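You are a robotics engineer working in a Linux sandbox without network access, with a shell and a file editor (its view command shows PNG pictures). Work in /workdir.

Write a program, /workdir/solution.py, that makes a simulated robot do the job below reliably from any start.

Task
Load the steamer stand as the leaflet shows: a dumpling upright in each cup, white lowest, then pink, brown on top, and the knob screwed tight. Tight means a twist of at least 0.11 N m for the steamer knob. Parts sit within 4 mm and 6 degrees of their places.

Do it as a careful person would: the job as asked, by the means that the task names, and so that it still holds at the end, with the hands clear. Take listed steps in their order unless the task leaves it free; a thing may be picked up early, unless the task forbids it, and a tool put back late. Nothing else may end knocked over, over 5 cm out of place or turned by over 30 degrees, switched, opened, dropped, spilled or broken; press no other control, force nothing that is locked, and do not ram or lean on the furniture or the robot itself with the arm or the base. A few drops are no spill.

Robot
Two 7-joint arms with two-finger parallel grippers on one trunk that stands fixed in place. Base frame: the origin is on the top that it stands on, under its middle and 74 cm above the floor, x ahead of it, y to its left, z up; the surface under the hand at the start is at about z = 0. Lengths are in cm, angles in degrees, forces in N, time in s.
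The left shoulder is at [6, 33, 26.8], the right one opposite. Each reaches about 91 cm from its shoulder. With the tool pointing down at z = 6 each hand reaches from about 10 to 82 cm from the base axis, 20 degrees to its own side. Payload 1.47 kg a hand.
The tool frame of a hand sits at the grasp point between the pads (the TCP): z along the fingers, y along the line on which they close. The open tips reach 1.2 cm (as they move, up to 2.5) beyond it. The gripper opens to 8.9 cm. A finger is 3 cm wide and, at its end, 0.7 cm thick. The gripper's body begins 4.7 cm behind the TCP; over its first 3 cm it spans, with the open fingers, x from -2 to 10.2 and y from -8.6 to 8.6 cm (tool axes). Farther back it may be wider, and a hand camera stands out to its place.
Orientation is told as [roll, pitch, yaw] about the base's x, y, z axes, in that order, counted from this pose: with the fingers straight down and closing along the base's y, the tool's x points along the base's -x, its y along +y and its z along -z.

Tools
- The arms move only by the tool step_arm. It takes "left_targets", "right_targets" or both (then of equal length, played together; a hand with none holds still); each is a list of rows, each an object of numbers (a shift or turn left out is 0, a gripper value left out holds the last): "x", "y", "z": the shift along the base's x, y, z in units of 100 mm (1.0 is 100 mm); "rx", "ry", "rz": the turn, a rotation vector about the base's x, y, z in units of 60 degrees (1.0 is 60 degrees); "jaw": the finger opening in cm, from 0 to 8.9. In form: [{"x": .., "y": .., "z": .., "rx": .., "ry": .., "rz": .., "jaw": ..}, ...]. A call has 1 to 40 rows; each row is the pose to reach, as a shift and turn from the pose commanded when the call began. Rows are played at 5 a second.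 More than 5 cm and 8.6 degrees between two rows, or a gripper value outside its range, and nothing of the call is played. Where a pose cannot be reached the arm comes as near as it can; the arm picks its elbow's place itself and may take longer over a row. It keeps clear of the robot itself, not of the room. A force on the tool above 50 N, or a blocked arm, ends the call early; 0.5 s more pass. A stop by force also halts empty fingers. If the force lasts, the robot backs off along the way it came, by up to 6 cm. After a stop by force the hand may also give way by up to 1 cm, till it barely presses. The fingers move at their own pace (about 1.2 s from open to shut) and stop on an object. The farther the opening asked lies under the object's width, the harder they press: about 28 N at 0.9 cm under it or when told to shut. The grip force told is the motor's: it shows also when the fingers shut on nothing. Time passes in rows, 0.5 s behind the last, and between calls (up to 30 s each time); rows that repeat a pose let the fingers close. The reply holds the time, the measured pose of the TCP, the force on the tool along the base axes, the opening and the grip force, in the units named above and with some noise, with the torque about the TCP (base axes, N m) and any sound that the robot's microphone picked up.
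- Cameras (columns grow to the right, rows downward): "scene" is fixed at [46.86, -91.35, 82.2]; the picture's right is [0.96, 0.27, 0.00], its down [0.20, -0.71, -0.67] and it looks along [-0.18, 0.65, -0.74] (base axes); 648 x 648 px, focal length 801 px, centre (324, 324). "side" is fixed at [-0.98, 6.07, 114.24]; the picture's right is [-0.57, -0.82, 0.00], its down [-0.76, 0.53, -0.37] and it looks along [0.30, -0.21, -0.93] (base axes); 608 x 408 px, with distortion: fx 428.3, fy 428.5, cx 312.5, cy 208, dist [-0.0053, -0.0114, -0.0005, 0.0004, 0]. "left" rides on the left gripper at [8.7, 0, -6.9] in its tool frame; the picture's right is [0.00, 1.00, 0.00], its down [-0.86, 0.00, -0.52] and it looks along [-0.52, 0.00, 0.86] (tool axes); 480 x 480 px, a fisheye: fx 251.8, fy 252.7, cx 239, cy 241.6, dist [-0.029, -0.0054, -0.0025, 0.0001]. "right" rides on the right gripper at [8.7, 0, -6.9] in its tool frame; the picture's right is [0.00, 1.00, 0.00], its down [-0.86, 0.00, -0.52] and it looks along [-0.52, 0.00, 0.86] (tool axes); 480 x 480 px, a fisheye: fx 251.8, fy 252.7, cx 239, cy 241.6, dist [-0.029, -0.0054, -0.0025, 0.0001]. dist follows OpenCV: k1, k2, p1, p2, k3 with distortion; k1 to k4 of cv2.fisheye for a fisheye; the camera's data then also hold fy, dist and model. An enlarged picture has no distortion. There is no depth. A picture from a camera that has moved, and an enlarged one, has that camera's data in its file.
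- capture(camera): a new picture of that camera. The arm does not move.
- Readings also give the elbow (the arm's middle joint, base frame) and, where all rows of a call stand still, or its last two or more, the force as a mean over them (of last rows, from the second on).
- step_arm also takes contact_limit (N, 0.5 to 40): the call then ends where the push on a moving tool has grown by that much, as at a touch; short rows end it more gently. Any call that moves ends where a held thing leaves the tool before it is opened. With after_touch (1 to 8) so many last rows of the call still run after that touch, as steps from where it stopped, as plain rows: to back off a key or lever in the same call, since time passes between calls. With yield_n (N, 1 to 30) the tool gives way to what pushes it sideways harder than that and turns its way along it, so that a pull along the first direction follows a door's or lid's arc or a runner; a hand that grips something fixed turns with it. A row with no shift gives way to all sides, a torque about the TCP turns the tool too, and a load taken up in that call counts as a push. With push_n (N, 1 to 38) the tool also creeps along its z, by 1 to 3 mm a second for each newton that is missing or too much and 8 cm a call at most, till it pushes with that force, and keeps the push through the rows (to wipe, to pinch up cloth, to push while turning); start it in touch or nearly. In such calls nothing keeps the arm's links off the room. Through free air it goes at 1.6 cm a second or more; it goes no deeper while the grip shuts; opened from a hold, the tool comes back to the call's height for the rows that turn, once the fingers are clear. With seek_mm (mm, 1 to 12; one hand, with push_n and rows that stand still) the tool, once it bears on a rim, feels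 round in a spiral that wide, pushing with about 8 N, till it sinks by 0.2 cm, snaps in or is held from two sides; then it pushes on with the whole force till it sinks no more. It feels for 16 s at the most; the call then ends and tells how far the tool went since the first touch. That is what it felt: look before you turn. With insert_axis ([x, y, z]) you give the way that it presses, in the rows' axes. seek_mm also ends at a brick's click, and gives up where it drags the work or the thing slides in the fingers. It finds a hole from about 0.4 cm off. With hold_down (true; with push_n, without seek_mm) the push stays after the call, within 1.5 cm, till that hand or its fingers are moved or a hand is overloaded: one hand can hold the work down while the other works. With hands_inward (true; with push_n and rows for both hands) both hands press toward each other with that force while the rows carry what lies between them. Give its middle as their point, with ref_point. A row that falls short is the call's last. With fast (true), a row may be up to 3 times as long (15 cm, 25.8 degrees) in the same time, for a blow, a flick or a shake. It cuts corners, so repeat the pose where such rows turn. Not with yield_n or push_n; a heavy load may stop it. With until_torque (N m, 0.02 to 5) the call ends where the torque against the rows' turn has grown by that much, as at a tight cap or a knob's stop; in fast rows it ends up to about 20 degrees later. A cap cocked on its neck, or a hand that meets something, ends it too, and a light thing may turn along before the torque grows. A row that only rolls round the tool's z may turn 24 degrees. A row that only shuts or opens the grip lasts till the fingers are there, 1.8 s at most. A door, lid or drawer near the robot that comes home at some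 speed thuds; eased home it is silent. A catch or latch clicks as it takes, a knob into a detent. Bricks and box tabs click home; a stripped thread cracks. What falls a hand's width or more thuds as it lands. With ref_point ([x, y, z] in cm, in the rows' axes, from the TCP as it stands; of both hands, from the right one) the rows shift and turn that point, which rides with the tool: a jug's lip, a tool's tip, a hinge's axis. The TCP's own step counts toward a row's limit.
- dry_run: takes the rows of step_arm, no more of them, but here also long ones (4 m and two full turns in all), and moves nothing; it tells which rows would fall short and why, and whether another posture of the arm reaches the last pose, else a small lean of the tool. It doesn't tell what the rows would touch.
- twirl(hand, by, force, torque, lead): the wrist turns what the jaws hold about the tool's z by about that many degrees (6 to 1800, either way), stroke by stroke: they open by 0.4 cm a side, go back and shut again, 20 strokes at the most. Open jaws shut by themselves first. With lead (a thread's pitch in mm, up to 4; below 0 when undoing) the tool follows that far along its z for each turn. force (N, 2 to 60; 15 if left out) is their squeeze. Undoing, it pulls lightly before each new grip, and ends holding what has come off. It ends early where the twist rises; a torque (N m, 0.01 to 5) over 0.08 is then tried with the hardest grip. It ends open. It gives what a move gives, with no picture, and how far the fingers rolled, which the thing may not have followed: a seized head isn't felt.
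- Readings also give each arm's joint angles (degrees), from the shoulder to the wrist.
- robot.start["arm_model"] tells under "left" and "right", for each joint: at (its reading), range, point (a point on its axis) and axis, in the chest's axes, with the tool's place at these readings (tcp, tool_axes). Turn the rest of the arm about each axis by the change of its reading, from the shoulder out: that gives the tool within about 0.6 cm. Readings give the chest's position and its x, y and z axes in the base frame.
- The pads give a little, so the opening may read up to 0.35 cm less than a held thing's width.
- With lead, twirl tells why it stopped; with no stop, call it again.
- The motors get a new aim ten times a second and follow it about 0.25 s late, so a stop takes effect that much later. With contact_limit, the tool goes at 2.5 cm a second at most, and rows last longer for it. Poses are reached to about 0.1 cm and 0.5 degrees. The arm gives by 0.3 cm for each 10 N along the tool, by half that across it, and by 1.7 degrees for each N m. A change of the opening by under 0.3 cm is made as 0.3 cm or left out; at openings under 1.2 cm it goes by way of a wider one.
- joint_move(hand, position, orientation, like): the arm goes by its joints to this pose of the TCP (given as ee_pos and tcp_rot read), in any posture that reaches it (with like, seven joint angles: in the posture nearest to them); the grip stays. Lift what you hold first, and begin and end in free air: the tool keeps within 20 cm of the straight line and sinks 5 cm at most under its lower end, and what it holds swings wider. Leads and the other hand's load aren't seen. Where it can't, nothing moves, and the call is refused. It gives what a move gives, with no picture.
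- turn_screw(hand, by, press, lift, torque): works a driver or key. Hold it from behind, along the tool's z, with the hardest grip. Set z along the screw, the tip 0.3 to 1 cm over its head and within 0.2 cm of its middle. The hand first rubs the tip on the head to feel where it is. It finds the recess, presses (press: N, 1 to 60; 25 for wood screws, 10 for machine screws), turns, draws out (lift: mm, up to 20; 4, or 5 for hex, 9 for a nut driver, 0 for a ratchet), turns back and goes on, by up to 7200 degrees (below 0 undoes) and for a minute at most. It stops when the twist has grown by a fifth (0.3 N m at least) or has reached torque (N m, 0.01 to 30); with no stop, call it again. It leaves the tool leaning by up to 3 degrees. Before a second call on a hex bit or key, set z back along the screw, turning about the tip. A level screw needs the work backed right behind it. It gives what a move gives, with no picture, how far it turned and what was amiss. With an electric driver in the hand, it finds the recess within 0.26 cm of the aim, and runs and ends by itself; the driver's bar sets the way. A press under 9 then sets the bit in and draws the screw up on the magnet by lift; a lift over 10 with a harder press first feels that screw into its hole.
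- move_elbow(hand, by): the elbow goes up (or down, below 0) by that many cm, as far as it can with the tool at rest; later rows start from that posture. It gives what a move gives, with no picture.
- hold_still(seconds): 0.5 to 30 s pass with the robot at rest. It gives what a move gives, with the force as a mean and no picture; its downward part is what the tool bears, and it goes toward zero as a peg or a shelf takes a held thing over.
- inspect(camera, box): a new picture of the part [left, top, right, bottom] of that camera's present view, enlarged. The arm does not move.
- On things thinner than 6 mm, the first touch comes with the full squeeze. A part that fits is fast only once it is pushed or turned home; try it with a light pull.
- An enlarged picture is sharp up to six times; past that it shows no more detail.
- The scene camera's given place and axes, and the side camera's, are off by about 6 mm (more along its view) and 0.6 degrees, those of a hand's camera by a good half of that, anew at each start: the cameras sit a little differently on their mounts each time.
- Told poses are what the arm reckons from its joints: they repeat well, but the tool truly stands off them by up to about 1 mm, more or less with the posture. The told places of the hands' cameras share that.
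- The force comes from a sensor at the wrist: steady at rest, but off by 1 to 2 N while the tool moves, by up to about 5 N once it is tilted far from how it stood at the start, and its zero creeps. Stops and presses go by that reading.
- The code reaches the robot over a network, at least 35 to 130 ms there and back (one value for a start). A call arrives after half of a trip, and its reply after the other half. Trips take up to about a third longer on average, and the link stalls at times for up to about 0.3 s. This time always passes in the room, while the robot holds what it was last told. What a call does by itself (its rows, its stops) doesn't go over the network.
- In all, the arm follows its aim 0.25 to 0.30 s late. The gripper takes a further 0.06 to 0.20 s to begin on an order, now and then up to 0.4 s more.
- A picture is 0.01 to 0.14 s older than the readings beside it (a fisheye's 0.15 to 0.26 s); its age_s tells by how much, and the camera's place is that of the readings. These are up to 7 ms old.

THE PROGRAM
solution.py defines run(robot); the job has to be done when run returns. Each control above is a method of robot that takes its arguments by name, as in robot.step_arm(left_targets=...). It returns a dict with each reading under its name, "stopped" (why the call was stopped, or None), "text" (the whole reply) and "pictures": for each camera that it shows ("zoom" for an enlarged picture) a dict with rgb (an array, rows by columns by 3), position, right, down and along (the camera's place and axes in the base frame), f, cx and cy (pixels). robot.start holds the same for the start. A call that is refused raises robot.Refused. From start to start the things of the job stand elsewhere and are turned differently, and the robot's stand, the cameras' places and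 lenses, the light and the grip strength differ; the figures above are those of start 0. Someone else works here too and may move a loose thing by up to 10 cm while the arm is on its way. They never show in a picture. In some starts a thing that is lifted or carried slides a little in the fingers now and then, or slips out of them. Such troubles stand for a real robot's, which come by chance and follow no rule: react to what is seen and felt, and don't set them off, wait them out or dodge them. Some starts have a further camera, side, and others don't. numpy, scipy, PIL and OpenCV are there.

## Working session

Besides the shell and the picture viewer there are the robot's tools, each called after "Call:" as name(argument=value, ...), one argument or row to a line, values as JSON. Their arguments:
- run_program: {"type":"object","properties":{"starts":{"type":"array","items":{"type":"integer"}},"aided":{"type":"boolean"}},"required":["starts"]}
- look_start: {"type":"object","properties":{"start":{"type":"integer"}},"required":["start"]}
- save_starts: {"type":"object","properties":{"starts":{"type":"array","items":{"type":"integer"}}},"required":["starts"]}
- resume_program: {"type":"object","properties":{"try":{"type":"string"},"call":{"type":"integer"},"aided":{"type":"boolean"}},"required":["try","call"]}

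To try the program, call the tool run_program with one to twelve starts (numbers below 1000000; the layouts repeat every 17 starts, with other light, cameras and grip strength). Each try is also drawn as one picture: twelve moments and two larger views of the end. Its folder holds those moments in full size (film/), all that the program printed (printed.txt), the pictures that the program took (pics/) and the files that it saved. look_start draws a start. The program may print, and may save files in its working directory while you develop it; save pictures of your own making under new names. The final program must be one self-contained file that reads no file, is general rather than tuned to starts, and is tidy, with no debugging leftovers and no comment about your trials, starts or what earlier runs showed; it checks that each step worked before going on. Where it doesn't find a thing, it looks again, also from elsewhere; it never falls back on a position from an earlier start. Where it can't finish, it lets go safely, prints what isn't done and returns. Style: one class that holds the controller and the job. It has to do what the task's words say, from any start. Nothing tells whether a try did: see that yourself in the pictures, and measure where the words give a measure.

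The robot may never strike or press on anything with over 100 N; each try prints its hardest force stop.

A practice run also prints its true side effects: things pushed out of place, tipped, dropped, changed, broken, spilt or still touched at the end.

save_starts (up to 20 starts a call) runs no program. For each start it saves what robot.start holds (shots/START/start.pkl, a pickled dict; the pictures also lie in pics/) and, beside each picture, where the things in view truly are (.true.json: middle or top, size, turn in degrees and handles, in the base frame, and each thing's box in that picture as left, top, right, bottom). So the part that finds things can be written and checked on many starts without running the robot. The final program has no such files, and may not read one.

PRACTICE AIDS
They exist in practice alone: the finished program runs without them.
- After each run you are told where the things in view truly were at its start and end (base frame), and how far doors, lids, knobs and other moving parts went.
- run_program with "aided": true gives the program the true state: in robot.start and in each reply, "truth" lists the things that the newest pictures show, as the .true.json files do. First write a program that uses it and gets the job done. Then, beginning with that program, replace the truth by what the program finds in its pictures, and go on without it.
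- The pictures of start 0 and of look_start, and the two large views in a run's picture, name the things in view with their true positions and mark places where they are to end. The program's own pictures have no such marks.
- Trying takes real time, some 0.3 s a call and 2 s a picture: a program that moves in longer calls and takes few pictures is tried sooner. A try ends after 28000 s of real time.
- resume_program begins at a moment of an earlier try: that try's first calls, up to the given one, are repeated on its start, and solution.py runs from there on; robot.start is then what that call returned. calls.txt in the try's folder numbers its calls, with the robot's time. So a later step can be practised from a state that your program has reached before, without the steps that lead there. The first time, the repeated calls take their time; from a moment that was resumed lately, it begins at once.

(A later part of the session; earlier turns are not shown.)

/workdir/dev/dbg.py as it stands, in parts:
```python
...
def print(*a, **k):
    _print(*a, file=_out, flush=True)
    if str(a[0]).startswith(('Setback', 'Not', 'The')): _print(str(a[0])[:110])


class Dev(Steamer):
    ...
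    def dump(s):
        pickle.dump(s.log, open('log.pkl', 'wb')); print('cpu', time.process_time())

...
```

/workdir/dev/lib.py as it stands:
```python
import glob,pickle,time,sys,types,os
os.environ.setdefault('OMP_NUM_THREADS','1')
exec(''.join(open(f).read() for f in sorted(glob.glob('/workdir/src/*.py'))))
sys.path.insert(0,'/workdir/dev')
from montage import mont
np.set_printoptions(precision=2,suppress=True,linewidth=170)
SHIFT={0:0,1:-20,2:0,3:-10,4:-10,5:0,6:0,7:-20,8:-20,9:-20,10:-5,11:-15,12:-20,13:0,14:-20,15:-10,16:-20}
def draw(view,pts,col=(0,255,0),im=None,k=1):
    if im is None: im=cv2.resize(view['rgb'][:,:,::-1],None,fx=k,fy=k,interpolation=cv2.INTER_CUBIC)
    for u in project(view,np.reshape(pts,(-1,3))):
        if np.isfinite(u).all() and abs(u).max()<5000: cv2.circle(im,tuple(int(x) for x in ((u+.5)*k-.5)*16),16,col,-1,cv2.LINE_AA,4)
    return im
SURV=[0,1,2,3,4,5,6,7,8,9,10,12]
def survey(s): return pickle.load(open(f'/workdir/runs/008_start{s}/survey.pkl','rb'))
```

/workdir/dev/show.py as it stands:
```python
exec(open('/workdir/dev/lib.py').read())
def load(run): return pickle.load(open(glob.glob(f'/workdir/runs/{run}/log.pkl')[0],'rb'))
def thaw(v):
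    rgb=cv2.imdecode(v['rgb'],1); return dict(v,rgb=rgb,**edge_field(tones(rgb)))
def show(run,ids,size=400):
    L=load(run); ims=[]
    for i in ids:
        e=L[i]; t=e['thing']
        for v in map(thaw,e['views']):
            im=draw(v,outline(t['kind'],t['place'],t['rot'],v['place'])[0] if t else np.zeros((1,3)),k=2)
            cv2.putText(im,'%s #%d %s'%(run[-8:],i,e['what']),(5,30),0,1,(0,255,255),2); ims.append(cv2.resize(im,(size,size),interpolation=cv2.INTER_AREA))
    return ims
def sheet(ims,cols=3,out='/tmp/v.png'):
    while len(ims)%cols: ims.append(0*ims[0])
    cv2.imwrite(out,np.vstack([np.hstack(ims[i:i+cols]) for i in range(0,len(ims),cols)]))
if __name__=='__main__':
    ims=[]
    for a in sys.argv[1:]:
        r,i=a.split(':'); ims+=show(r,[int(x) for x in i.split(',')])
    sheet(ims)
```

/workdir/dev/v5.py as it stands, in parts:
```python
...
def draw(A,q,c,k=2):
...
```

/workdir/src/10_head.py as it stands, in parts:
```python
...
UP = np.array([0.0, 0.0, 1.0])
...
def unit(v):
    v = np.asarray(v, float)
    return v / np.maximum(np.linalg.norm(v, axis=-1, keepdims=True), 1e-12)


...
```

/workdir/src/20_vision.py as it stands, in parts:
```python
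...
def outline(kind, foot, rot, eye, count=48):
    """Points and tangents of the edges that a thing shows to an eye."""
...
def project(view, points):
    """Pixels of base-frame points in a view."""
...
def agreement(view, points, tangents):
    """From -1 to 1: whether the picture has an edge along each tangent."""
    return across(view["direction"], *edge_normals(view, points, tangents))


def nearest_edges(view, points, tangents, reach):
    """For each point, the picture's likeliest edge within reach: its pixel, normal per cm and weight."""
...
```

View /tmp/v.png

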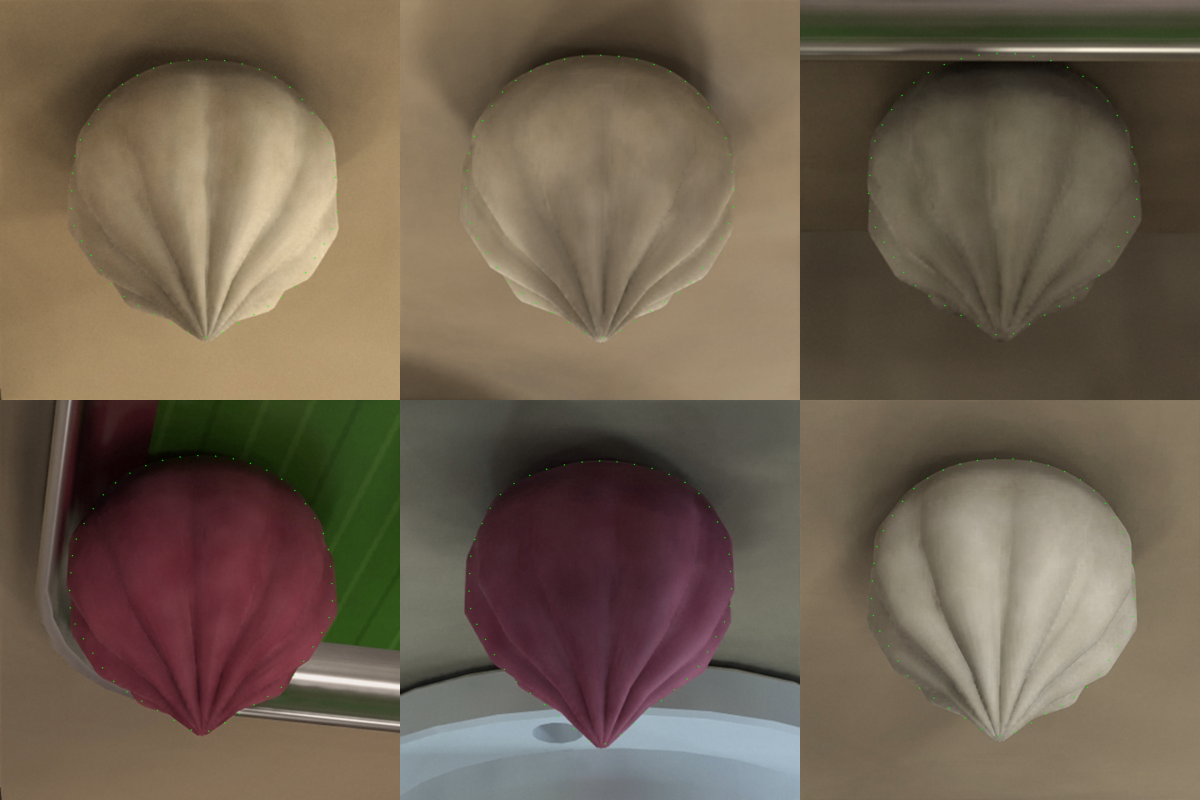

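```bash
cd /workdir && cat > dev/t21.py <<'EOF'
exec(open('/workdir/dev/show.py').read().split("if __name__")[0])
data=pickle.load(open('/tmp/dump.pkl','rb')); out=[]; ims=[]
for e,T in data['held']:
    v=thaw(e['views'][0]); t=e['thing']; R=v['tool'][1]; y=unit(R[:,1]*[1,1,0]); lv=np.cross(y,UP); F=np.c_[lv,y,UP]
    c=np.r_[T['centre'][:2],T['centre'][2]-1.6]
    def model(x): return outline(t['kind'],c+x[3]*y+x[4]*lv+x[5]*UP,F@np.diag(x[:3]),v['place'])
    x=np.array([1,0.88,1,0,0,0.]); x0=x.copy()
    for reach in (0.4,0.28,0.2,0.14,0.1):
        px,nm,w=nearest_edges(v,*model(x),reach)
        def f(x):
            off=((project(v,model(x)[0])-px)*nm).sum(1)*3/reach
            return np.r_[w*np.sign(off)*np.sqrt(np.log1p(off**2)),(x-x0)/[.1,.1,.1,.2,.03,.03]*0.7]
        x=least_squares(f,x,method='lm',x_scale=0.1).x
    P,Tn=model(x); sup=agreement(v,P,Tn).mean(); out.append([v['opening'],*x,sup])
    if len(out)%13==1: ims.append(cv2.resize(draw(v,P,k=2),(400,400),interpolation=cv2.INTER_AREA))
out=np.array(out); print(np.median(out,0),out.std(0)); 
for lo,hi in ((2.8,2.93),(2.93,2.97),(2.97,3.2)): k=(out[:,0]>=lo)&(out[:,0]<hi); print(k.sum(),np.median(out[k],0))
sheet(ims[:6])
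EOF
python dev/t21.py
```

```text
[2.96 0.96 0.88 1.   0.   0.01 0.01 0.74] [0.04 0.05 0.01 0.01 0.05 0.01 0.01 0.09]
26 [ 2.92  0.96  0.88  1.   -0.01  0.01  0.02  0.72]
21 [2.96 0.97 0.88 1.   0.   0.01 0.01 0.71]
29 [3.   0.97 0.88 1.   0.04 0.01 0.01 0.76]
```

View /tmp/v.png

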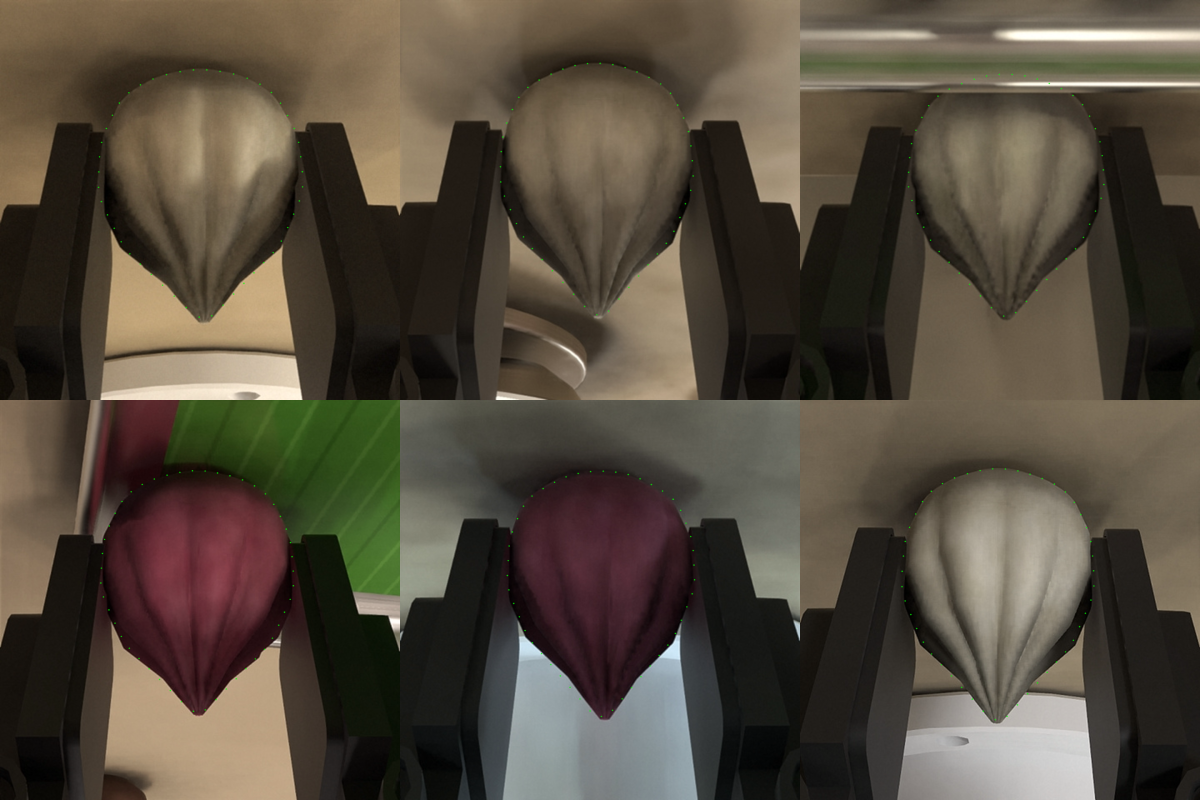

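```bash
cd /workdir && grep -B12 -m1 "does not go onto" runs/033_start18/log.txt | cut -c1-170;  grep -B8 -m1 "does not go onto" runs/033_start24/log.txt | cut -c1-170; grep -B8 -m1 "does not go onto" runs/033_start25/log.txt | cut -c1-170; for n in 25 27 31; do grep -E "set on|tight" runs/033_start$n/log.txt | cut -c1-250; done
```

```text
 620.8 c524 held     #150 knob [ 23.58 -33.73  16.  ] sup 0.95 tilt 0
 620.8 c524 set on   knob [ 23.58 -33.73  16.  ] w 3.0 g 27.9 F [-0.5, 0.0, 0.0] T [-0.01, 0.0, -0.01]
 622.1 c526 held     #151 knob [ 23.57 -33.71  17.53] sup 0.94 tilt 0
 622.1 c527 measure  #152 plate [ 23.58 -33.67  10.39] sup 0.88 est-true [ 0.08  0.03 -0.01] tilt 0/0 dyaw -0
 626.4 c529   STOP step_arm stopped in row 10 (right hand): the force on the tool changed by as much as was asked; the comm [23.7, -33.73, 19.5] w 3.0 g 27.7
 626.4 c530 held     #153 knob [ 23.54 -33.69  15.98] sup 0.93 tilt 0
 626.4 c530 set on   knob [ 23.54 -33.69  15.98] w 3.0 g 27.7 F [-0.8, -0.1, 0.4] T [-0.04, -0.03, 0.0]
 627.8 c532 held     #154 knob [ 23.57 -33.69  17.49] sup 0.93 tilt 0
 627.8 c533 measure  #155 plate [ 23.55 -33.71  10.39] sup 0.87 est-true [ 0.05 -0.01 -0.01] tilt 0/0 dyaw -0
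 632.1 c535   STOP step_arm stopped in row 10 (right hand): the force on the tool changed by as much as was asked; the comm [23.72, -33.69, 19.5] w 3.0 g 27.9
 632.1 c536 held     #156 knob [ 23.57 -33.68  16.02] sup 0.92 tilt 0
 632.1 c536 set on   knob [ 23.57 -33.68  16.02] w 3.0 g 27.9 F [-0.9, 0.0, 0.3] T [-0.06, -0.05, -0.01]
Setback: the knob does not go onto the rod.
 746.0 c608   STOP step_arm stopped in row 10 (right hand): the force on the tool changed by as much as was asked; the comm [22.78, -28.34, 19.53] w 3.0 g 28.0
 746.0 c609 held     #168 knob [ 22.78 -28.37  16.1 ] sup 0.97 tilt 0
 746.0 c609 set on   knob [ 22.78 -28.37  16.1 ] w 3.0 g 28.0 F [0.0, -0.9, 0.5] T [0.06, 0.08, 0.0]
 747.4 c611 held     #169 knob [ 22.79 -28.38  17.64] sup 0.93 tilt 0
 747.4 c612 measure  #170 plate [ 22.84 -28.35  10.4 ] sup 0.86 est-true [ 0.14  0.15 -0.  ] tilt 0/0 dyaw -0
 751.5 c614   STOP step_arm stopped in row 8 (right hand): the force on the tool changed by as much as was asked; the comma [22.85, -28.34, 19.62] w 3.0 g 27.3
 751.5 c615 held     #171 knob [ 22.83 -28.35  16.19] sup 0.94 tilt 1
 751.5 c615 set on   knob [ 22.83 -28.35  16.19] w 3.0 g 27.3 F [-0.2, -1.5, 0.6] T [0.17, 0.02, 0.0]
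Setback: the knob does not go onto the rod.
 603.2 c523   STOP step_arm stopped in row 10 (right hand): the force on the tool changed by as much as was asked; the comm [29.09, -31.09, 19.41] w 2.96 g 28.1
 603.2 c524 held     #153 knob [ 29.05 -31.12  15.99] sup 0.96 tilt 0
 603.2 c524 set on   knob [ 29.05 -31.12  15.99] w 2.96 g 28.1 F [0.8, 0.0, -0.1] T [-0.05, 0.09, 0.01]
 604.5 c526 held     #154 knob [ 29.01 -31.08  17.61] sup 0.96 tilt 0
 604.5 c527 measure  #155 plate [ 28.98 -31.07  10.36] sup 0.87 est-true [-0.02  0.03 -0.04] tilt 0/0 dyaw -0
 608.5 c529   STOP step_arm stopped in row 9 (right hand): the force on the tool changed by as much as was asked; the comma [29.01, -31.08, 19.48] w 2.96 g 27.9
 608.5 c530 held     #156 knob [ 29.   -31.12  16.07] sup 0.98 tilt 0
 608.5 c530 set on   knob [ 29.   -31.12  16.07] w 2.96 g 27.9 F [0.9, -0.5, 0.1] T [-0.02, 0.05, 0.0]
Setback: the knob does not go onto the rod.
 592.1 c512 set on   knob [ 28.98 -31.08  16.15] w 2.96 g 28.1 F [0.9, -0.3, 0.2] T [-0.05, 0.04, -0.01]
 597.6 c518 set on   knob [ 29.02 -31.12  16.07] w 2.96 g 28.2 F [1.2, -0.4, 0.4] T [-0.08, 0.06, 0.0]
 603.2 c524 set on   knob [ 29.05 -31.12  15.99] w 2.96 g 28.1 F [0.8, 0.0, -0.1] T [-0.05, 0.09, 0.01]
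 608.5 c530 set on   knob [ 29.   -31.12  16.07] w 2.96 g 27.9 F [0.9, -0.5, 0.1] T [-0.02, 0.05, 0.0]
 661.0 c577 set on   knob [ 29.03 -31.07  16.09] w 2.92 g 27.4 F [0.4, -0.2, 0.0] T [-0.05, 0.1, 0.0]
 666.5 c583 set on   knob [ 29.06 -31.14  16.05] w 2.92 g 27.8 F [0.3, 0.0, 0.0] T [-0.02, 0.09, -0.01]
 672.0 c589 set on   knob [ 29.08 -31.17  16.  ] w 2.92 g 28.4 F [0.4, 0.2, -0.3] T [-0.03, 0.08, 0.0]
 678.1 c595 set on   knob [ 29.01 -31.16  15.62] w 2.92 g 28.1 F [0.4, -0.7, -2.7] T [-0.02, 0.06, 0.0]
 950.8 c807 tight     [ 0.05 -0.05  0.15  0.13  0.15  0.15  0.21  0.18  0.23  0.23] w 2.89 g 27.6 F [-2.8, -1.3, 9.4] T [-0.03, 0.27, 0.23]
 675.9 c568 set on   knob [ 26.47 -17.24  16.08] w 2.93 g 27.9 F [-1.0, -0.5, 0.3] T [0.06, -0.11, 0.0]
 682.2 c574 set on   knob [ 26.41 -17.33  15.62] w 2.93 g 28.0 F [-3.2, -1.7, 1.3] T [-0.04, -0.1, 0.01]
 959.2 c785 tight     [0.12 0.11 0.16 0.14 0.15 0.22 0.2  0.24 0.23] w 3.0 g 27.9 F [-0.1, -1.7, 8.1] T [-0.01, -0.07, 0.24]
 725.3 c585 set on   knob [ 23.27 -35.15  15.64] w 2.92 g 28.4 F [0.5, -0.4, -0.1] T [0.05, 0.16, 0.02]
1006.8 c797 tight     [-0.01  0.13  0.13  0.14  0.15  0.15  0.21  0.19  0.24  0.23] w 2.89 g 27.7 F [-2.6, 0.6, 10.8] T [0.06, 0.14, 0.2]
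```

```bash
cd /workdir && grep -B4 -A7 -m1 "Setback" runs/033_start27/log.txt | cut -c1-190; echo; grep -n -B4 -A3 "Setback" runs/033_start30/log.txt | cut -c1-190 | head -48
```

```text
  53.2 c36 gripped  plate w 1.67 g 27.9 F [-1.0, -0.5, -0.3] T [0.1, -0.11, -0.01]
  53.2 c37 held     #4 plate [24.1   2.29 -0.01] sup 0.79 est-true [-0.01  0.08 -0.01] tilt 0/0 dyaw 0
  57.1 c40 held     #5 plate [24.09  2.27  6.98] sup 0.77 est-true [-0.02  0.06 -0.02] tilt 0/0 dyaw 0
  58.9 c41   STOP joint_move stopped (right hand): the held thing left the tool; the commanded pose is now the measured one [24.85, 2.72, 16.89] w 0.0 g 22.2
Setback: the right arm was stopped: stopped (right hand): the held thing left the tool; the commanded pose is now the measured one.
  73.7 c55 map      #6 17 counter -64.79999999999961 leaflet [ 55.  -40.6] st(26,-17) pl(45,-7) pl(42,11) pl(24,2) kn(38,-22) br(30,-41) pi(48,-22) pi(32,-28) br(15,-42) pi(46,-39) br(40,-40
  83.6 c61 measure  #7 plate [23.77  2.32 -0.02] sup 0.88 est-true [-0.03  0.02 -0.02] tilt 0/0 dyaw 0
  86.2 c63 measure  #8 plate [23.77  2.33  0.01] sup 0.79 est-true [-0.03  0.03  0.01] tilt 0/0 dyaw 0
  91.1 c66 gripped  plate w 1.81 g 28.2 F [-0.8, -0.1, -0.7] T [-0.08, -0.04, 0.04]
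  91.1 c67 held     #9 plate [23.68  2.37 -0.01] sup 0.67 est-true [-0.03  0.07 -0.01] tilt 0/0 dyaw 0
  95.0 c70 held     #10 plate [23.65  2.39  7.06] sup 0.70 est-true [-0.04 -0.01  0.06] tilt 0/0 dyaw 0
 100.1 c75 held     #11 plate [ 26.42 -17.34  17.25] sup 0.70 est-true [0.02 0.06 0.05] tilt 0/0 dyaw -0

72- 225.8 c176 measure  #49 plate [45.53 -2.17  0.02] sup 0.80 est-true [0.03 0.03 0.02] tilt 0/0 dyaw 0
73- 230.4 c179 gripped  plate w 1.8 g 28.1 F [-0.2, 0.5, -0.1] T [-0.01, -0.02, 0.0]
74- 230.4 c180 held     #50 plate [45.55 -2.17 -0.03] sup 0.73 est-true [ 0.06  0.03 -0.03] tilt 0/0 dyaw -0
75- 233.4 c182   STOP step_arm stopped in row 5 (right hand): the held thing left the tool; the commanded pose is now the meas [45.54, -1.33, 9.82] w 0.0 g 22.3
76:Setback: the hand was stopped: stopped in row 5 (right hand): the held thing left the tool; the commanded pose is now the measured one.
77- 248.2 c197 map      #51 17 counter -59.49999999999954 leaflet [ 54.8 -34.8] st(19,-6) pl(46,-2) pl(51,17) br(31,-44) pi(26,-18) br(44,-38) br(24,-25) kn(55,-49) pi(33,-56) pi(62,-43) br(
78- 248.2 c197 filled   #52
79- 261.1 c205 measure  #53 plate [45.57 -2.07  0.  ] sup 0.86 est-true [-0.03  0.03  0.  ] tilt 0/0 dyaw -0
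--
82- 267.7 c211 held     #55 plate [45.6  -2.02 -0.01] sup 0.72 est-true [ 0.01  0.07 -0.01] tilt 0/0 dyaw -0
83- 271.6 c214 held     #56 plate [45.58 -2.04  6.99] sup 0.71 est-true [ 0.01  0.08 -0.01] tilt 1/0 dyaw -0
84-       POSTURE [ 81.4   5.7 -12.1 107.7 -14.2  99.5 -23.1] [ 97.84  -4.54 -21.27 115.87 -13.17 103.64 -17.1 ]
85- 273.4 c215   STOP joint_move stopped (right hand): the held thing left the tool; the commanded pose is now the measured one [24.5, -1.57, 25.03] w 0.0 g 22.5
86:Setback: the right arm was stopped: stopped (right hand): the held thing left the tool; the commanded pose is now the measured one.
87- 286.6 c229 map      #57 16 counter -59.49999999999954 leaflet [ 54.8 -34.8] st(19,-6) pl(51,17) pl(28,-2) br(31,-44) br(44,-38) pi(27,-18) br(24,-25) kn(55,-49) pi(33,-56) pi(62,-43) br(
88- 286.6 c229 filled   #58
89- 300.2 c238 measure  #59 plate [18.84 -5.99  1.25] sup 0.65 est-true [-0.06  0.01  0.05] tilt 0/2 dyaw 0
90- 306.5 c242 gripped  stand w 0.6 g 27.5 F [0.1, -0.4, 0.2] T [0.02, -0.07, 0.02]
91- 315.1 c249 measure  #60 plate [14.99 -7.26  1.18] sup 0.79 est-true [-0.11  0.04 -0.02] tilt 0/2 dyaw 0
92- 321.7 c255 measure  #61 plate [28.99 -2.25 -0.  ] sup 0.32 est-true [-0.21 -0.15 -0.5 ] tilt 0/6 dyaw -9
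93:Setback: the plate is not where it was.
94- 337.0 c269 map      #62 17 counter -59.49999999999954 leaflet [ 54.8 -34.8] st(15,-7) pl(51,17) pl(29,-2) br(44,-38) pi(27,-18) br(31,-44) kn(55,-49) pi(33,-56) br(24,-25) pi(62,-43) br(
95- 337.0 c269 filled   #63
96- 349.4 c277 measure  #64 plate [15.   -7.23  1.21] sup 0.83 est-true [-0.1   0.07  0.01] tilt 0/2 dyaw 0
--
159- 547.7 c440 measure  #111 plate [51.23 16.62  0.03] sup 0.83 est-true [-0.07  0.02  0.03] tilt 0/0 dyaw -0
160- 552.4 c443 gripped  plate w 1.8 g 27.7 F [-0.5, 0.1, 0.3] T [0.04, -0.04, -0.03]
161- 552.4 c444 held     #112 plate [51.22 16.63 -0.02] sup 0.76 est-true [-0.08  0.05 -0.02] tilt 0/0 dyaw 0
162- 557.0 c447 held     #113 plate [50.82 16.75  6.61] sup 0.36 est-true [-0.16  0.08  0.3 ] tilt 5/0 dyaw 0
163:Setback: the plate has slipped in the fingers.
164- 562.6 c452 held     #114 plate [41.98 12.47  5.8 ] sup 0.31 est-true [ 0.03 -0.06  0.5 ] tilt 1/0 dyaw -1
165:Setback: the plate has slipped in the fingers.
166- 566.9 c457 held     #115 plate [42.01 12.61  5.79] sup 0.32 est-true [0.05 0.19 0.49] tilt 1/0 dyaw -2
167:Setback: the plate has slipped in the fingers.
168- 571.2 c462 held     #116 plate [42.02 12.43  5.79] sup 0.30 est-true [0.06 0.   0.49] tilt 1/0 dyaw -1
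169:Setback: the plate has slipped in the fingers.
170- 575.5 c467 held     #117 plate [42.13 12.43  5.79] sup 0.29 est-true [0.17 0.01 0.39] tilt 1/0 dyaw -0
171:Setback: the plate has slipped in the fingers.
172- 579.8 c472 held     #118 plate [41.96 12.51  5.79] sup 0.32 est-true [0.01 0.08 0.49] tilt 1/0 dyaw -1
173:Setback: the plate has slipped in the fingers.
174- 584.1 c477 held     #119 plate [41.99 12.46  5.8 ] sup 0.31 est-true [0.04 0.02 0.5 ] tilt 1/0 dyaw -1
175:Setback: the plate has slipped in the fingers.
176-The end False
177-cpu 29.858856772
```

```bash
cd /workdir && grep -B5 -A5 "Setback: the hand was" runs/033_start28/log.txt | cut -c1-190; echo; grep -B3 -A4 -E "Setback: the (hand|pink|stand)" runs/033_start31/log.txt | cut -c1-190; echo; grep -B8 -A8 -E "Setback: the (pink|fingers)" runs/033_start22/log.txt | cut -c1-190
```

```text
 246.2 c192 measure  #34 white [ 29.63 -48.68   0.4 ] sup 0.85 est-true [ 0.03 -0.08  0.  ] tilt 0/0
 248.0 c194 measure  #35 white [ 29.62 -48.71   0.4 ] sup 0.77 est-true [ 0.02 -0.11  0.  ] tilt 0/0
 252.7 c197 gripped  white w 2.83 g 3.7 F [0.8, -1.7, 4.4] T [-0.01, 0.01, 0.02]
 252.7 c198 held     #36 white [ 29.63 -48.86   0.4 ] sup 0.51 est-true [-0.07 -0.27  0.  ] tilt 0/1
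 254.3 c199   STOP step_arm stopped in row 4 (right hand): the held thing left the tool; the commanded pose is now the meas [29.61, -49.33, 5.06] w 2.69 g 0.0
Setback: the hand was stopped: stopped in row 4 (right hand): the held thing left the tool; the commanded pose is now the measured one.
 271.0 c214 map      #37 17 counter -74.99999999999974 leaflet [ 54.8 -50.2] st(24,-29) pl(20,-1) pl(50,1) pi(30,-55) kn(28,-41) pi(49,-42) br(17,-59) br(8,-52) pi(11,-42) wh(44,-51) pi(36,-
 278.5 c219 measure  #38 white [ 29.63 -48.53   0.4 ] sup 0.85 est-true [ 0.03 -0.13  0.  ] tilt 0/0
 280.4 c221 measure  #39 white [ 29.64 -48.49   0.4 ] sup 0.80 est-true [ 0.04 -0.09  0.  ] tilt 0/0
 285.3 c224 gripped  white w 2.88 g 4.8 F [1.7, -1.0, 4.6] T [0.06, 0.09, 0.04]
 285.3 c225 held     #40 white [ 29.63 -48.5    0.4 ] sup 0.34 est-true [-0.07 -0.1  -0.  ] tilt 0/1

  74.7 c50   STOP step_arm stopped in row 32 (right hand): the force on the tool changed by as much as was asked; the comm [24.08, -35.26, 5.87] w 1.66 g 27.7
  74.7 c50 down     plate [ 23.29 -35.13   1.21] w 1.66 g 27.7 F [0.4, -0.1, -1.4] T [0.02, 0.05, -0.02]
  79.5 c54 measure  #10 plate [ 23.33 -35.22   1.24] sup 0.38 est-true [ 0.13 -0.02  0.04] tilt 0/0 dyaw -11
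Setback: the stand is not where it was.
  94.3 c69 map      #11 17 counter -79.69999999999983 leaflet [ 55.  -55.8] st(23,-35) pl(42,-5) pl(18,-8) pi(30,-61) pi(39,-65) pi(42,-55) pi(25,-47) kn(37,-47) br(21,-56) br(46,-43) br(55,
 101.2 c74 measure  #12 white [ 10.69 -46.92   0.  ] sup 0.86 est-true [-0.01 -0.02  0.  ] tilt 0/0
 103.0 c76 measure  #13 white [ 10.68 -46.89   0.  ] sup 0.75 est-true [-0.02  0.01  0.  ] tilt 0/0
 108.0 c79 gripped  white w 2.96 g 8.4 F [-0.2, 0.7, 3.1] T [0.05, 0.04, 0.02]
--
 427.7 c340 measure  #92 pink [ 39.13 -65.18   0.4 ] sup 0.92 est-true [0.03 0.02 0.  ] tilt 0/0
 433.1 c343 gripped  pink w 2.92 g 8.0 F [0.4, -0.3, 0.2] T [0.04, 0.08, -0.02]
 433.1 c344 held     #93 pink [ 38.92 -65.23   0.39] sup 0.36 est-true [-0.16 -0.03 -0.01] tilt 1/1
Setback: the pink has slipped in the fingers.
 441.6 c350 held     #94 pink [ 39.03 -35.63   6.09] sup 0.69 est-true [ 0.02 -0.13  0.09] tilt 1/1
 459.7 c365 map      #95 17 counter -79.69999999999983 leaflet [ 55.  -55.8] st(23,-35) pl(42,-5) kn(37,-48) pi(39,-35) br(46,-43) br(21,-56) br(55,-69) br(62,-64)
 466.9 c370 measure  #96 pink [ 38.97 -35.37   0.  ] sup 0.93 est-true [-0.03  0.03  0.  ] tilt 0/0
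 469.5 c372 measure  #97 pink [ 38.92 -35.39   0.  ] sup 0.85 est-true [-0.08  0.01  0.  ] tilt 0/0
--
 607.8 c486 gripped  brown w 2.92 g 8.2 F [0.7, -0.3, -0.2] T [0.07, 0.1, 0.03]
 607.8 c487 held     #133 brown [ 54.93 -69.05   0.  ] sup 0.58 est-true [0.14 0.05 0.  ] tilt 0/0
 611.0 c489   STOP step_arm stopped in row 5 (right hand): the held thing left the tool; the commanded pose is now the meas [54.75, -69.1, 9.16] w 2.55 g 0.0
Setback: the hand was stopped: stopped in row 5 (right hand): the held thing left the tool; the commanded pose is now the measured one.
 629.3 c506 map      #134 17 counter -79.69999999999983 leaflet [ 55.  -55.8] st(23,-35) kn(37,-48) br(55,-69) br(62,-64)
 637.4 c511 measure  #135 brown [ 54.81 -69.09   0.  ] sup 0.87 est-true [0.01 0.01 0.  ] tilt 0/0
 639.2 c513 measure  #136 brown [ 54.85 -69.09   0.  ] sup 0.84 est-true [0.05 0.01 0.  ] tilt 0/0
 644.6 c516 gripped  brown w 2.92 g 6.6 F [0.5, -0.2, -0.2] T [0.06, 0.06, 0.02]

 415.8 c338 measure  #94 plate [ 14.16 -14.53   5.83] sup 0.81 est-true [ 0.06 -0.03  0.03] tilt 0/1 dyaw 0
 417.8 c340 held     #95 pink [  9.62 -14.67   9.98] sup 0.76 est-true [-0.07 -0.28 -0.02] tilt 1/0
 417.8 c341 measure  #96 plate [ 14.12 -14.49   5.83] sup 0.73 est-true [0.02 0.01 0.03] tilt 0/1 dyaw 0
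 420.8 c343 lowered  pink [  9.42 -14.59   6.  ] [  9.37 -14.71   6.57] w 2.91 g 4.2 F [0.8, -1.0, -1.2] T [0.07, 0.11, -0.06]
 426.0 c348 measure  #97 plate [ 14.13 -14.57   5.83] sup 0.85 est-true [0.03 0.03 0.03] tilt 0/0 dyaw 0
 426.0 c348 measure  #98 pink [  9.39 -14.53   6.  ] sup 0.88 est-true [-0.01 -0.13 -0.1 ] tilt 0/0
 426.0 c348 placed   off 0.28 out -0.28 side -0.05 tilt 0 z 7.7
 432.1 c354 measure  #99 pink [ 18.44 -14.73   6.  ] sup 0.00 est-true [-0.26 -0.23 -0.1 ] tilt 0/0
Setback: the pink is not where it was.
 446.7 c369 map      #100 17 counter -59.799999999999564 leaflet [ 55. -36.] st(14,-15) pl(46,16) pi(31,-8) br(31,-37) br(28,-25) br(55,-43) br(30,-56) kn(65,-42)
 454.4 c374 measure  #101 pink [30.04 -7.79  0.  ] sup 0.62 est-true [-0.66 -0.29  0.2 ] tilt 0/137
 456.1 c376 measure  #102 pink [29.96 -7.88  0.  ] sup 0.61 est-true [-0.74 -0.38  0.2 ] tilt 0/137
 461.8 c379 gripped  pink w 2.97 g 6.0 F [-0.5, -1.1, 3.4] T [0.06, 0.03, -0.03]
 461.8 c380 held     #103 pink [29.47 -7.95 -0.03] sup 0.49 est-true [-1.12 -0.41  0.16] tilt 4/137
 465.7 c383 held     #104 pink [29.26 -8.05  6.87] sup 0.66 est-true [-1.17 -0.55  0.15] tilt 10/137
 469.1 c386 measure  #105 plate [ 14.1  -14.61   5.8 ] sup 0.92 est-true [ 0.   -0.01  0.  ] tilt 0/0 dyaw 0
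 471.1 c388 held     #106 pink [ 13.95 -19.39   9.68] sup 0.43 est-true [-0.32 -1.31 -0.42] tilt 3/126
 471.1 c389 measure  #107 plate [ 14.09 -14.59   5.81] sup 0.85 est-true [-0.01  0.01  0.01] tilt 0/0 dyaw 0
 474.0 c391 lowered  pink [ 14.17 -19.29   6.  ] [ 14.09 -19.54   6.6 ] w 2.97 g 5.7 F [0.8, -0.2, -0.1] T [0.02, 0.11, -0.01]
 479.2 c396 measure  #108 plate [ 14.06 -14.61   5.79] sup 0.93 est-true [-0.04 -0.01 -0.01] tilt 0/0 dyaw 0
 479.2 c396 measure  #109 pink [ 15. -19.   6.] sup 0.70 est-true [ 0.6 -0.4  0. ] tilt 0/115
 479.2 c396 placed   off 0.73 out -0.73 side 0.09 tilt 115 z 7.6
 484.6 c401 measure  #110 pink [ 14.42 -18.87   6.  ] sup 0.62 est-true [ 0.02 -0.27  0.  ] tilt 0/115
 486.4 c403 measure  #111 pink [ 14.3  -18.79   6.  ] sup 0.56 est-true [-0.1  -0.19  0.  ] tilt 0/115
 488.2 c404   STOP step_arm stopped in row 6 (right hand): the force on the tool changed by as much as was asked; the comma [14.36, -18.79, 11.89] w 4.56 g 0.0
Setback: the fingers met something on their way to the pink.
 504.8 c419 map      #112 16 counter -59.799999999999564 leaflet [ 55. -36.] st(14,-14) pl(46,16) br(31,-37) br(30,-56) br(28,-25) br(55,-43) kn(65,-42)
Setback: the next part is not in sight.
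 520.6 c433 map      #113 16 counter -59.799999999999564 leaflet [ 55. -36.] st(14,-14) pl(46,16) br(31,-37) br(55,-43) kn(65,-42) br(30,-56) br(28,-25)
Setback: the next part is not in sight.
 535.5 c447 map      #114 16 counter -59.799999999999564 leaflet [ 55. -36.] st(14,-15) pl(46,16) br(31,-37) br(55,-43) br(28,-26) br(30,-56) kn(65,-42)
Setback: the next part is not in sight.
 552.5 c461 map      #115 16 counter -59.799999999999564 leaflet [ 55. -36.] st(14,-14) pl(46,16) br(31,-37) br(28,-25) br(55,-43) kn(65,-42) br(30,-56)
Setback: the next part is not in sight.
```

```bash
cd /workdir && grep -E -B6 -A1 "measure  #9[0-3]" runs/033_start22/log.txt | cut -c1-160 | head -30; python dev/show.py 033_start22:99,101,102,104,109,110
```

```text
 383.2 c310 held     #86 pink [14.04 -9.91 10.04] sup 0.76 est-true [-0.06 -0.21 -0.06] tilt 0/1
 383.2 c311 measure  #87 plate [ 14.13 -14.59   5.84] sup 0.89 est-true [ 0.03 -0.09  0.04] tilt 0/0 dyaw 0
 386.1 c313 lowered  pink [14.04 -9.89  6.  ] [ 13.98 -10.05   6.56] w 2.97 g 5.1 F [0.8, -0.8, -0.7] T [0.08, 0.11, -0.04]
 391.2 c318 measure  #88 plate [ 14.16 -14.56   5.84] sup 0.80 est-true [ 0.06 -0.06  0.04] tilt 0/1 dyaw 0
 391.2 c318 measure  #89 pink [14.17 -9.84  6.  ] sup 0.83 est-true [-0.03 -0.04 -0.1 ] tilt 0/1
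 391.2 c318 placed   off 0.18 out -0.06 side 0.17 tilt 1 z 7.7
 398.7 c324 measure  #90 pink [ 38.34 -56.92   0.  ] sup 0.91 est-true [-0.06 -0.12  0.  ] tilt 0/0
 400.5 c326 measure  #91 pink [ 38.3  -56.94   0.  ] sup 0.93 est-true [-0.1  -0.14  0.  ] tilt 0/0
 405.3 c329 gripped  pink w 2.91 g 4.9 F [1.1, -1.1, 0.2] T [0.07, 0.11, -0.05]
```

View /tmp/v.png

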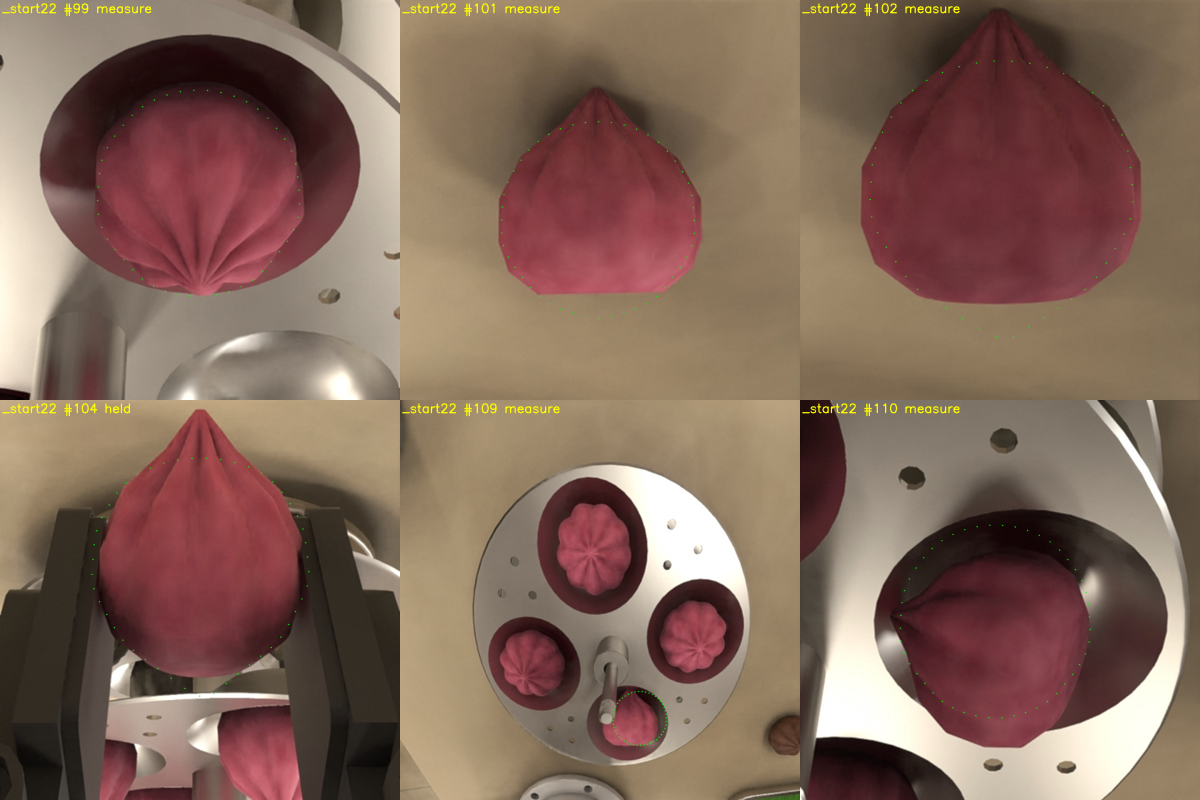

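```bash
cd /workdir && grep -E "pink|STOP|SOUND|Setback|map" runs/033_start22/log.txt | sed -n 3,36p | cut -c1-170; python - <<'EOF'
import pickle
L=pickle.load(open('/workdir/runs/033_start22/log.pkl','rb')); last={}
for i,e in enumerate(L):
    for t in e['truth'] or []:
        if 'pink' in t['name'] and t['tilt']>20: print(i,e['t'],t); raise SystemExit
EOF
```

```text
  70.2 c48   STOP step_arm stopped in row 32 (right hand): the force on the tool changed by as much as was asked; the comm [15.07, -14.3, 5.88] w 1.77 g 28.0
Setback: the white has slipped in the fingers.
 121.9 c91 map      #18 17 counter -59.799999999999564 leaflet [ 55. -36.] st(14,-15) pl(44,-4) pl(46,16) pi(40,-37) pi(30,-20) br(31,-37) br(28,-25) wh(38,-43) pi(20,-27
 295.0 c231   STOP step_arm stopped in row 15 (right hand): the force on the tool changed by as much as was asked; the comm [15.04, -14.22, 14.86] w 1.68 g 27.8
 297.9 c232   STOP step_arm stopped in row 10 (right hand): the force on the tool changed by as much as was asked; the comm [15.02, -14.23, 10.51] w 1.68 g 27.8
 308.1 c242 measure  #63 pink [ 19.65 -26.72   0.  ] sup 0.90 est-true [-0.05 -0.02  0.  ] tilt 0/0
 309.8 c244 measure  #64 pink [ 19.62 -26.7    0.  ] sup 0.93 est-true [-0.08  0.    0.  ] tilt 0/0
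 315.1 c247 gripped  pink w 2.91 g 6.2 F [-1.1, -0.4, 4.3] T [0.0, 0.0, 0.0]
 315.1 c248 held     #65 pink [ 19.48 -26.64   0.01] sup 0.65 est-true [-0.24  0.06  0.01] tilt 1/0
 318.9 c251 held     #66 pink [ 19.55 -26.66   6.96] sup 0.63 est-true [-0.21 -0.05 -0.04] tilt 2/0
 324.1 c256 held     #68 pink [ 18.84 -14.62  10.  ] sup 0.60 est-true [-0.17 -0.23 -0.  ] tilt 0/2
 327.2 c259 lowered  pink [ 18.8  -14.55   6.  ] [ 18.64 -14.66   6.53] w 2.91 g 6.3 F [0.0, -0.8, -0.4] T [0.12, 0.02, -0.03]
 332.2 c264 measure  #71 pink [ 18.44 -14.73   6.  ] sup 0.84 est-true [-0.26 -0.33 -0.1 ] tilt 0/0
 337.9 c269 measure  #72 pink [ 29.66 -19.61   0.  ] sup 0.87 est-true [-0.04 -0.11  0.  ] tilt 0/0
 339.6 c271 measure  #73 pink [ 29.7  -19.67   0.  ] sup 0.90 est-true [ 0.   -0.17  0.  ] tilt 0/0
 344.2 c274 gripped  pink w 2.91 g 5.9 F [0.8, -0.6, 0.2] T [0.05, 0.09, -0.03]
 344.2 c275 held     #74 pink [ 29.82 -19.72   0.  ] sup 0.72 est-true [ 0.02 -0.22  0.  ] tilt 0/1
 348.1 c278 held     #75 pink [ 29.82 -19.74   7.02] sup 0.71 est-true [ 0.01 -0.25  0.02] tilt 0/1
 353.6 c283 held     #77 pink [ 18.8  -14.62  10.01] sup 0.68 est-true [-0.07 -0.22  0.01] tilt 1/1
 356.4 c286   STOP step_arm stopped in row 4 (right hand): the force on the tool changed by as much as was asked; the comma [18.71, -14.58, 10.67] w 2.88 g 4.4
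 356.4 c286 lowered  pink [ 18.82 -14.54   6.  ] [ 18.63 -14.66   7.26] w 2.88 g 4.4 F [0.3, -0.6, -0.2] T [0.09, 0.04, -0.02]
       SOUND heard: thud
 361.6 c291 measure  #80 pink [ 18.67 -14.63   6.  ] sup 0.75 est-true [-0.03 -0.13 -0.1 ] tilt 0/0
 367.6 c296 measure  #81 pink [ 39.63 -36.6    0.4 ] sup 0.90 est-true [-0.07 -0.1   0.  ] tilt 0/0
 369.4 c298 measure  #82 pink [ 39.63 -36.65   0.4 ] sup 0.91 est-true [-0.07 -0.15  0.  ] tilt 0/0
 373.8 c301 gripped  pink w 2.97 g 5.5 F [0.7, -0.8, 0.4] T [0.09, 0.09, -0.04]
 373.8 c302 held     #83 pink [ 39.58 -36.82   0.4 ] sup 0.69 est-true [-0.12 -0.31 -0.  ] tilt 0/0
 377.7 c305 held     #84 pink [ 39.58 -36.78   7.3 ] sup 0.68 est-true [-0.12 -0.27 -0.1 ] tilt 0/0
 383.2 c310 held     #86 pink [14.04 -9.91 10.04] sup 0.76 est-true [-0.06 -0.21 -0.06] tilt 0/1
 386.1 c313 lowered  pink [14.04 -9.89  6.  ] [ 13.98 -10.05   6.56] w 2.97 g 5.1 F [0.8, -0.8, -0.7] T [0.08, 0.11, -0.04]
 391.2 c318 measure  #89 pink [14.17 -9.84  6.  ] sup 0.83 est-true [-0.03 -0.04 -0.1 ] tilt 0/1
 398.7 c324 measure  #90 pink [ 38.34 -56.92   0.  ] sup 0.91 est-true [-0.06 -0.12  0.  ] tilt 0/0
 400.5 c326 measure  #91 pink [ 38.3  -56.94   0.  ] sup 0.93 est-true [-0.1  -0.14  0.  ] tilt 0/0
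 405.3 c329 gripped  pink w 2.91 g 4.9 F [1.1, -1.1, 0.2] T [0.07, 0.11, -0.05]
79 361.6 {'name': 'pink dumpling', 'centre': [30.7, -7.5, 1.4], 'size': [3.6, 3.4, 3.2], 'yaw': -97.0, 'tilt': 137, 'foot_top_z': [-1.4, 4.2]}
```

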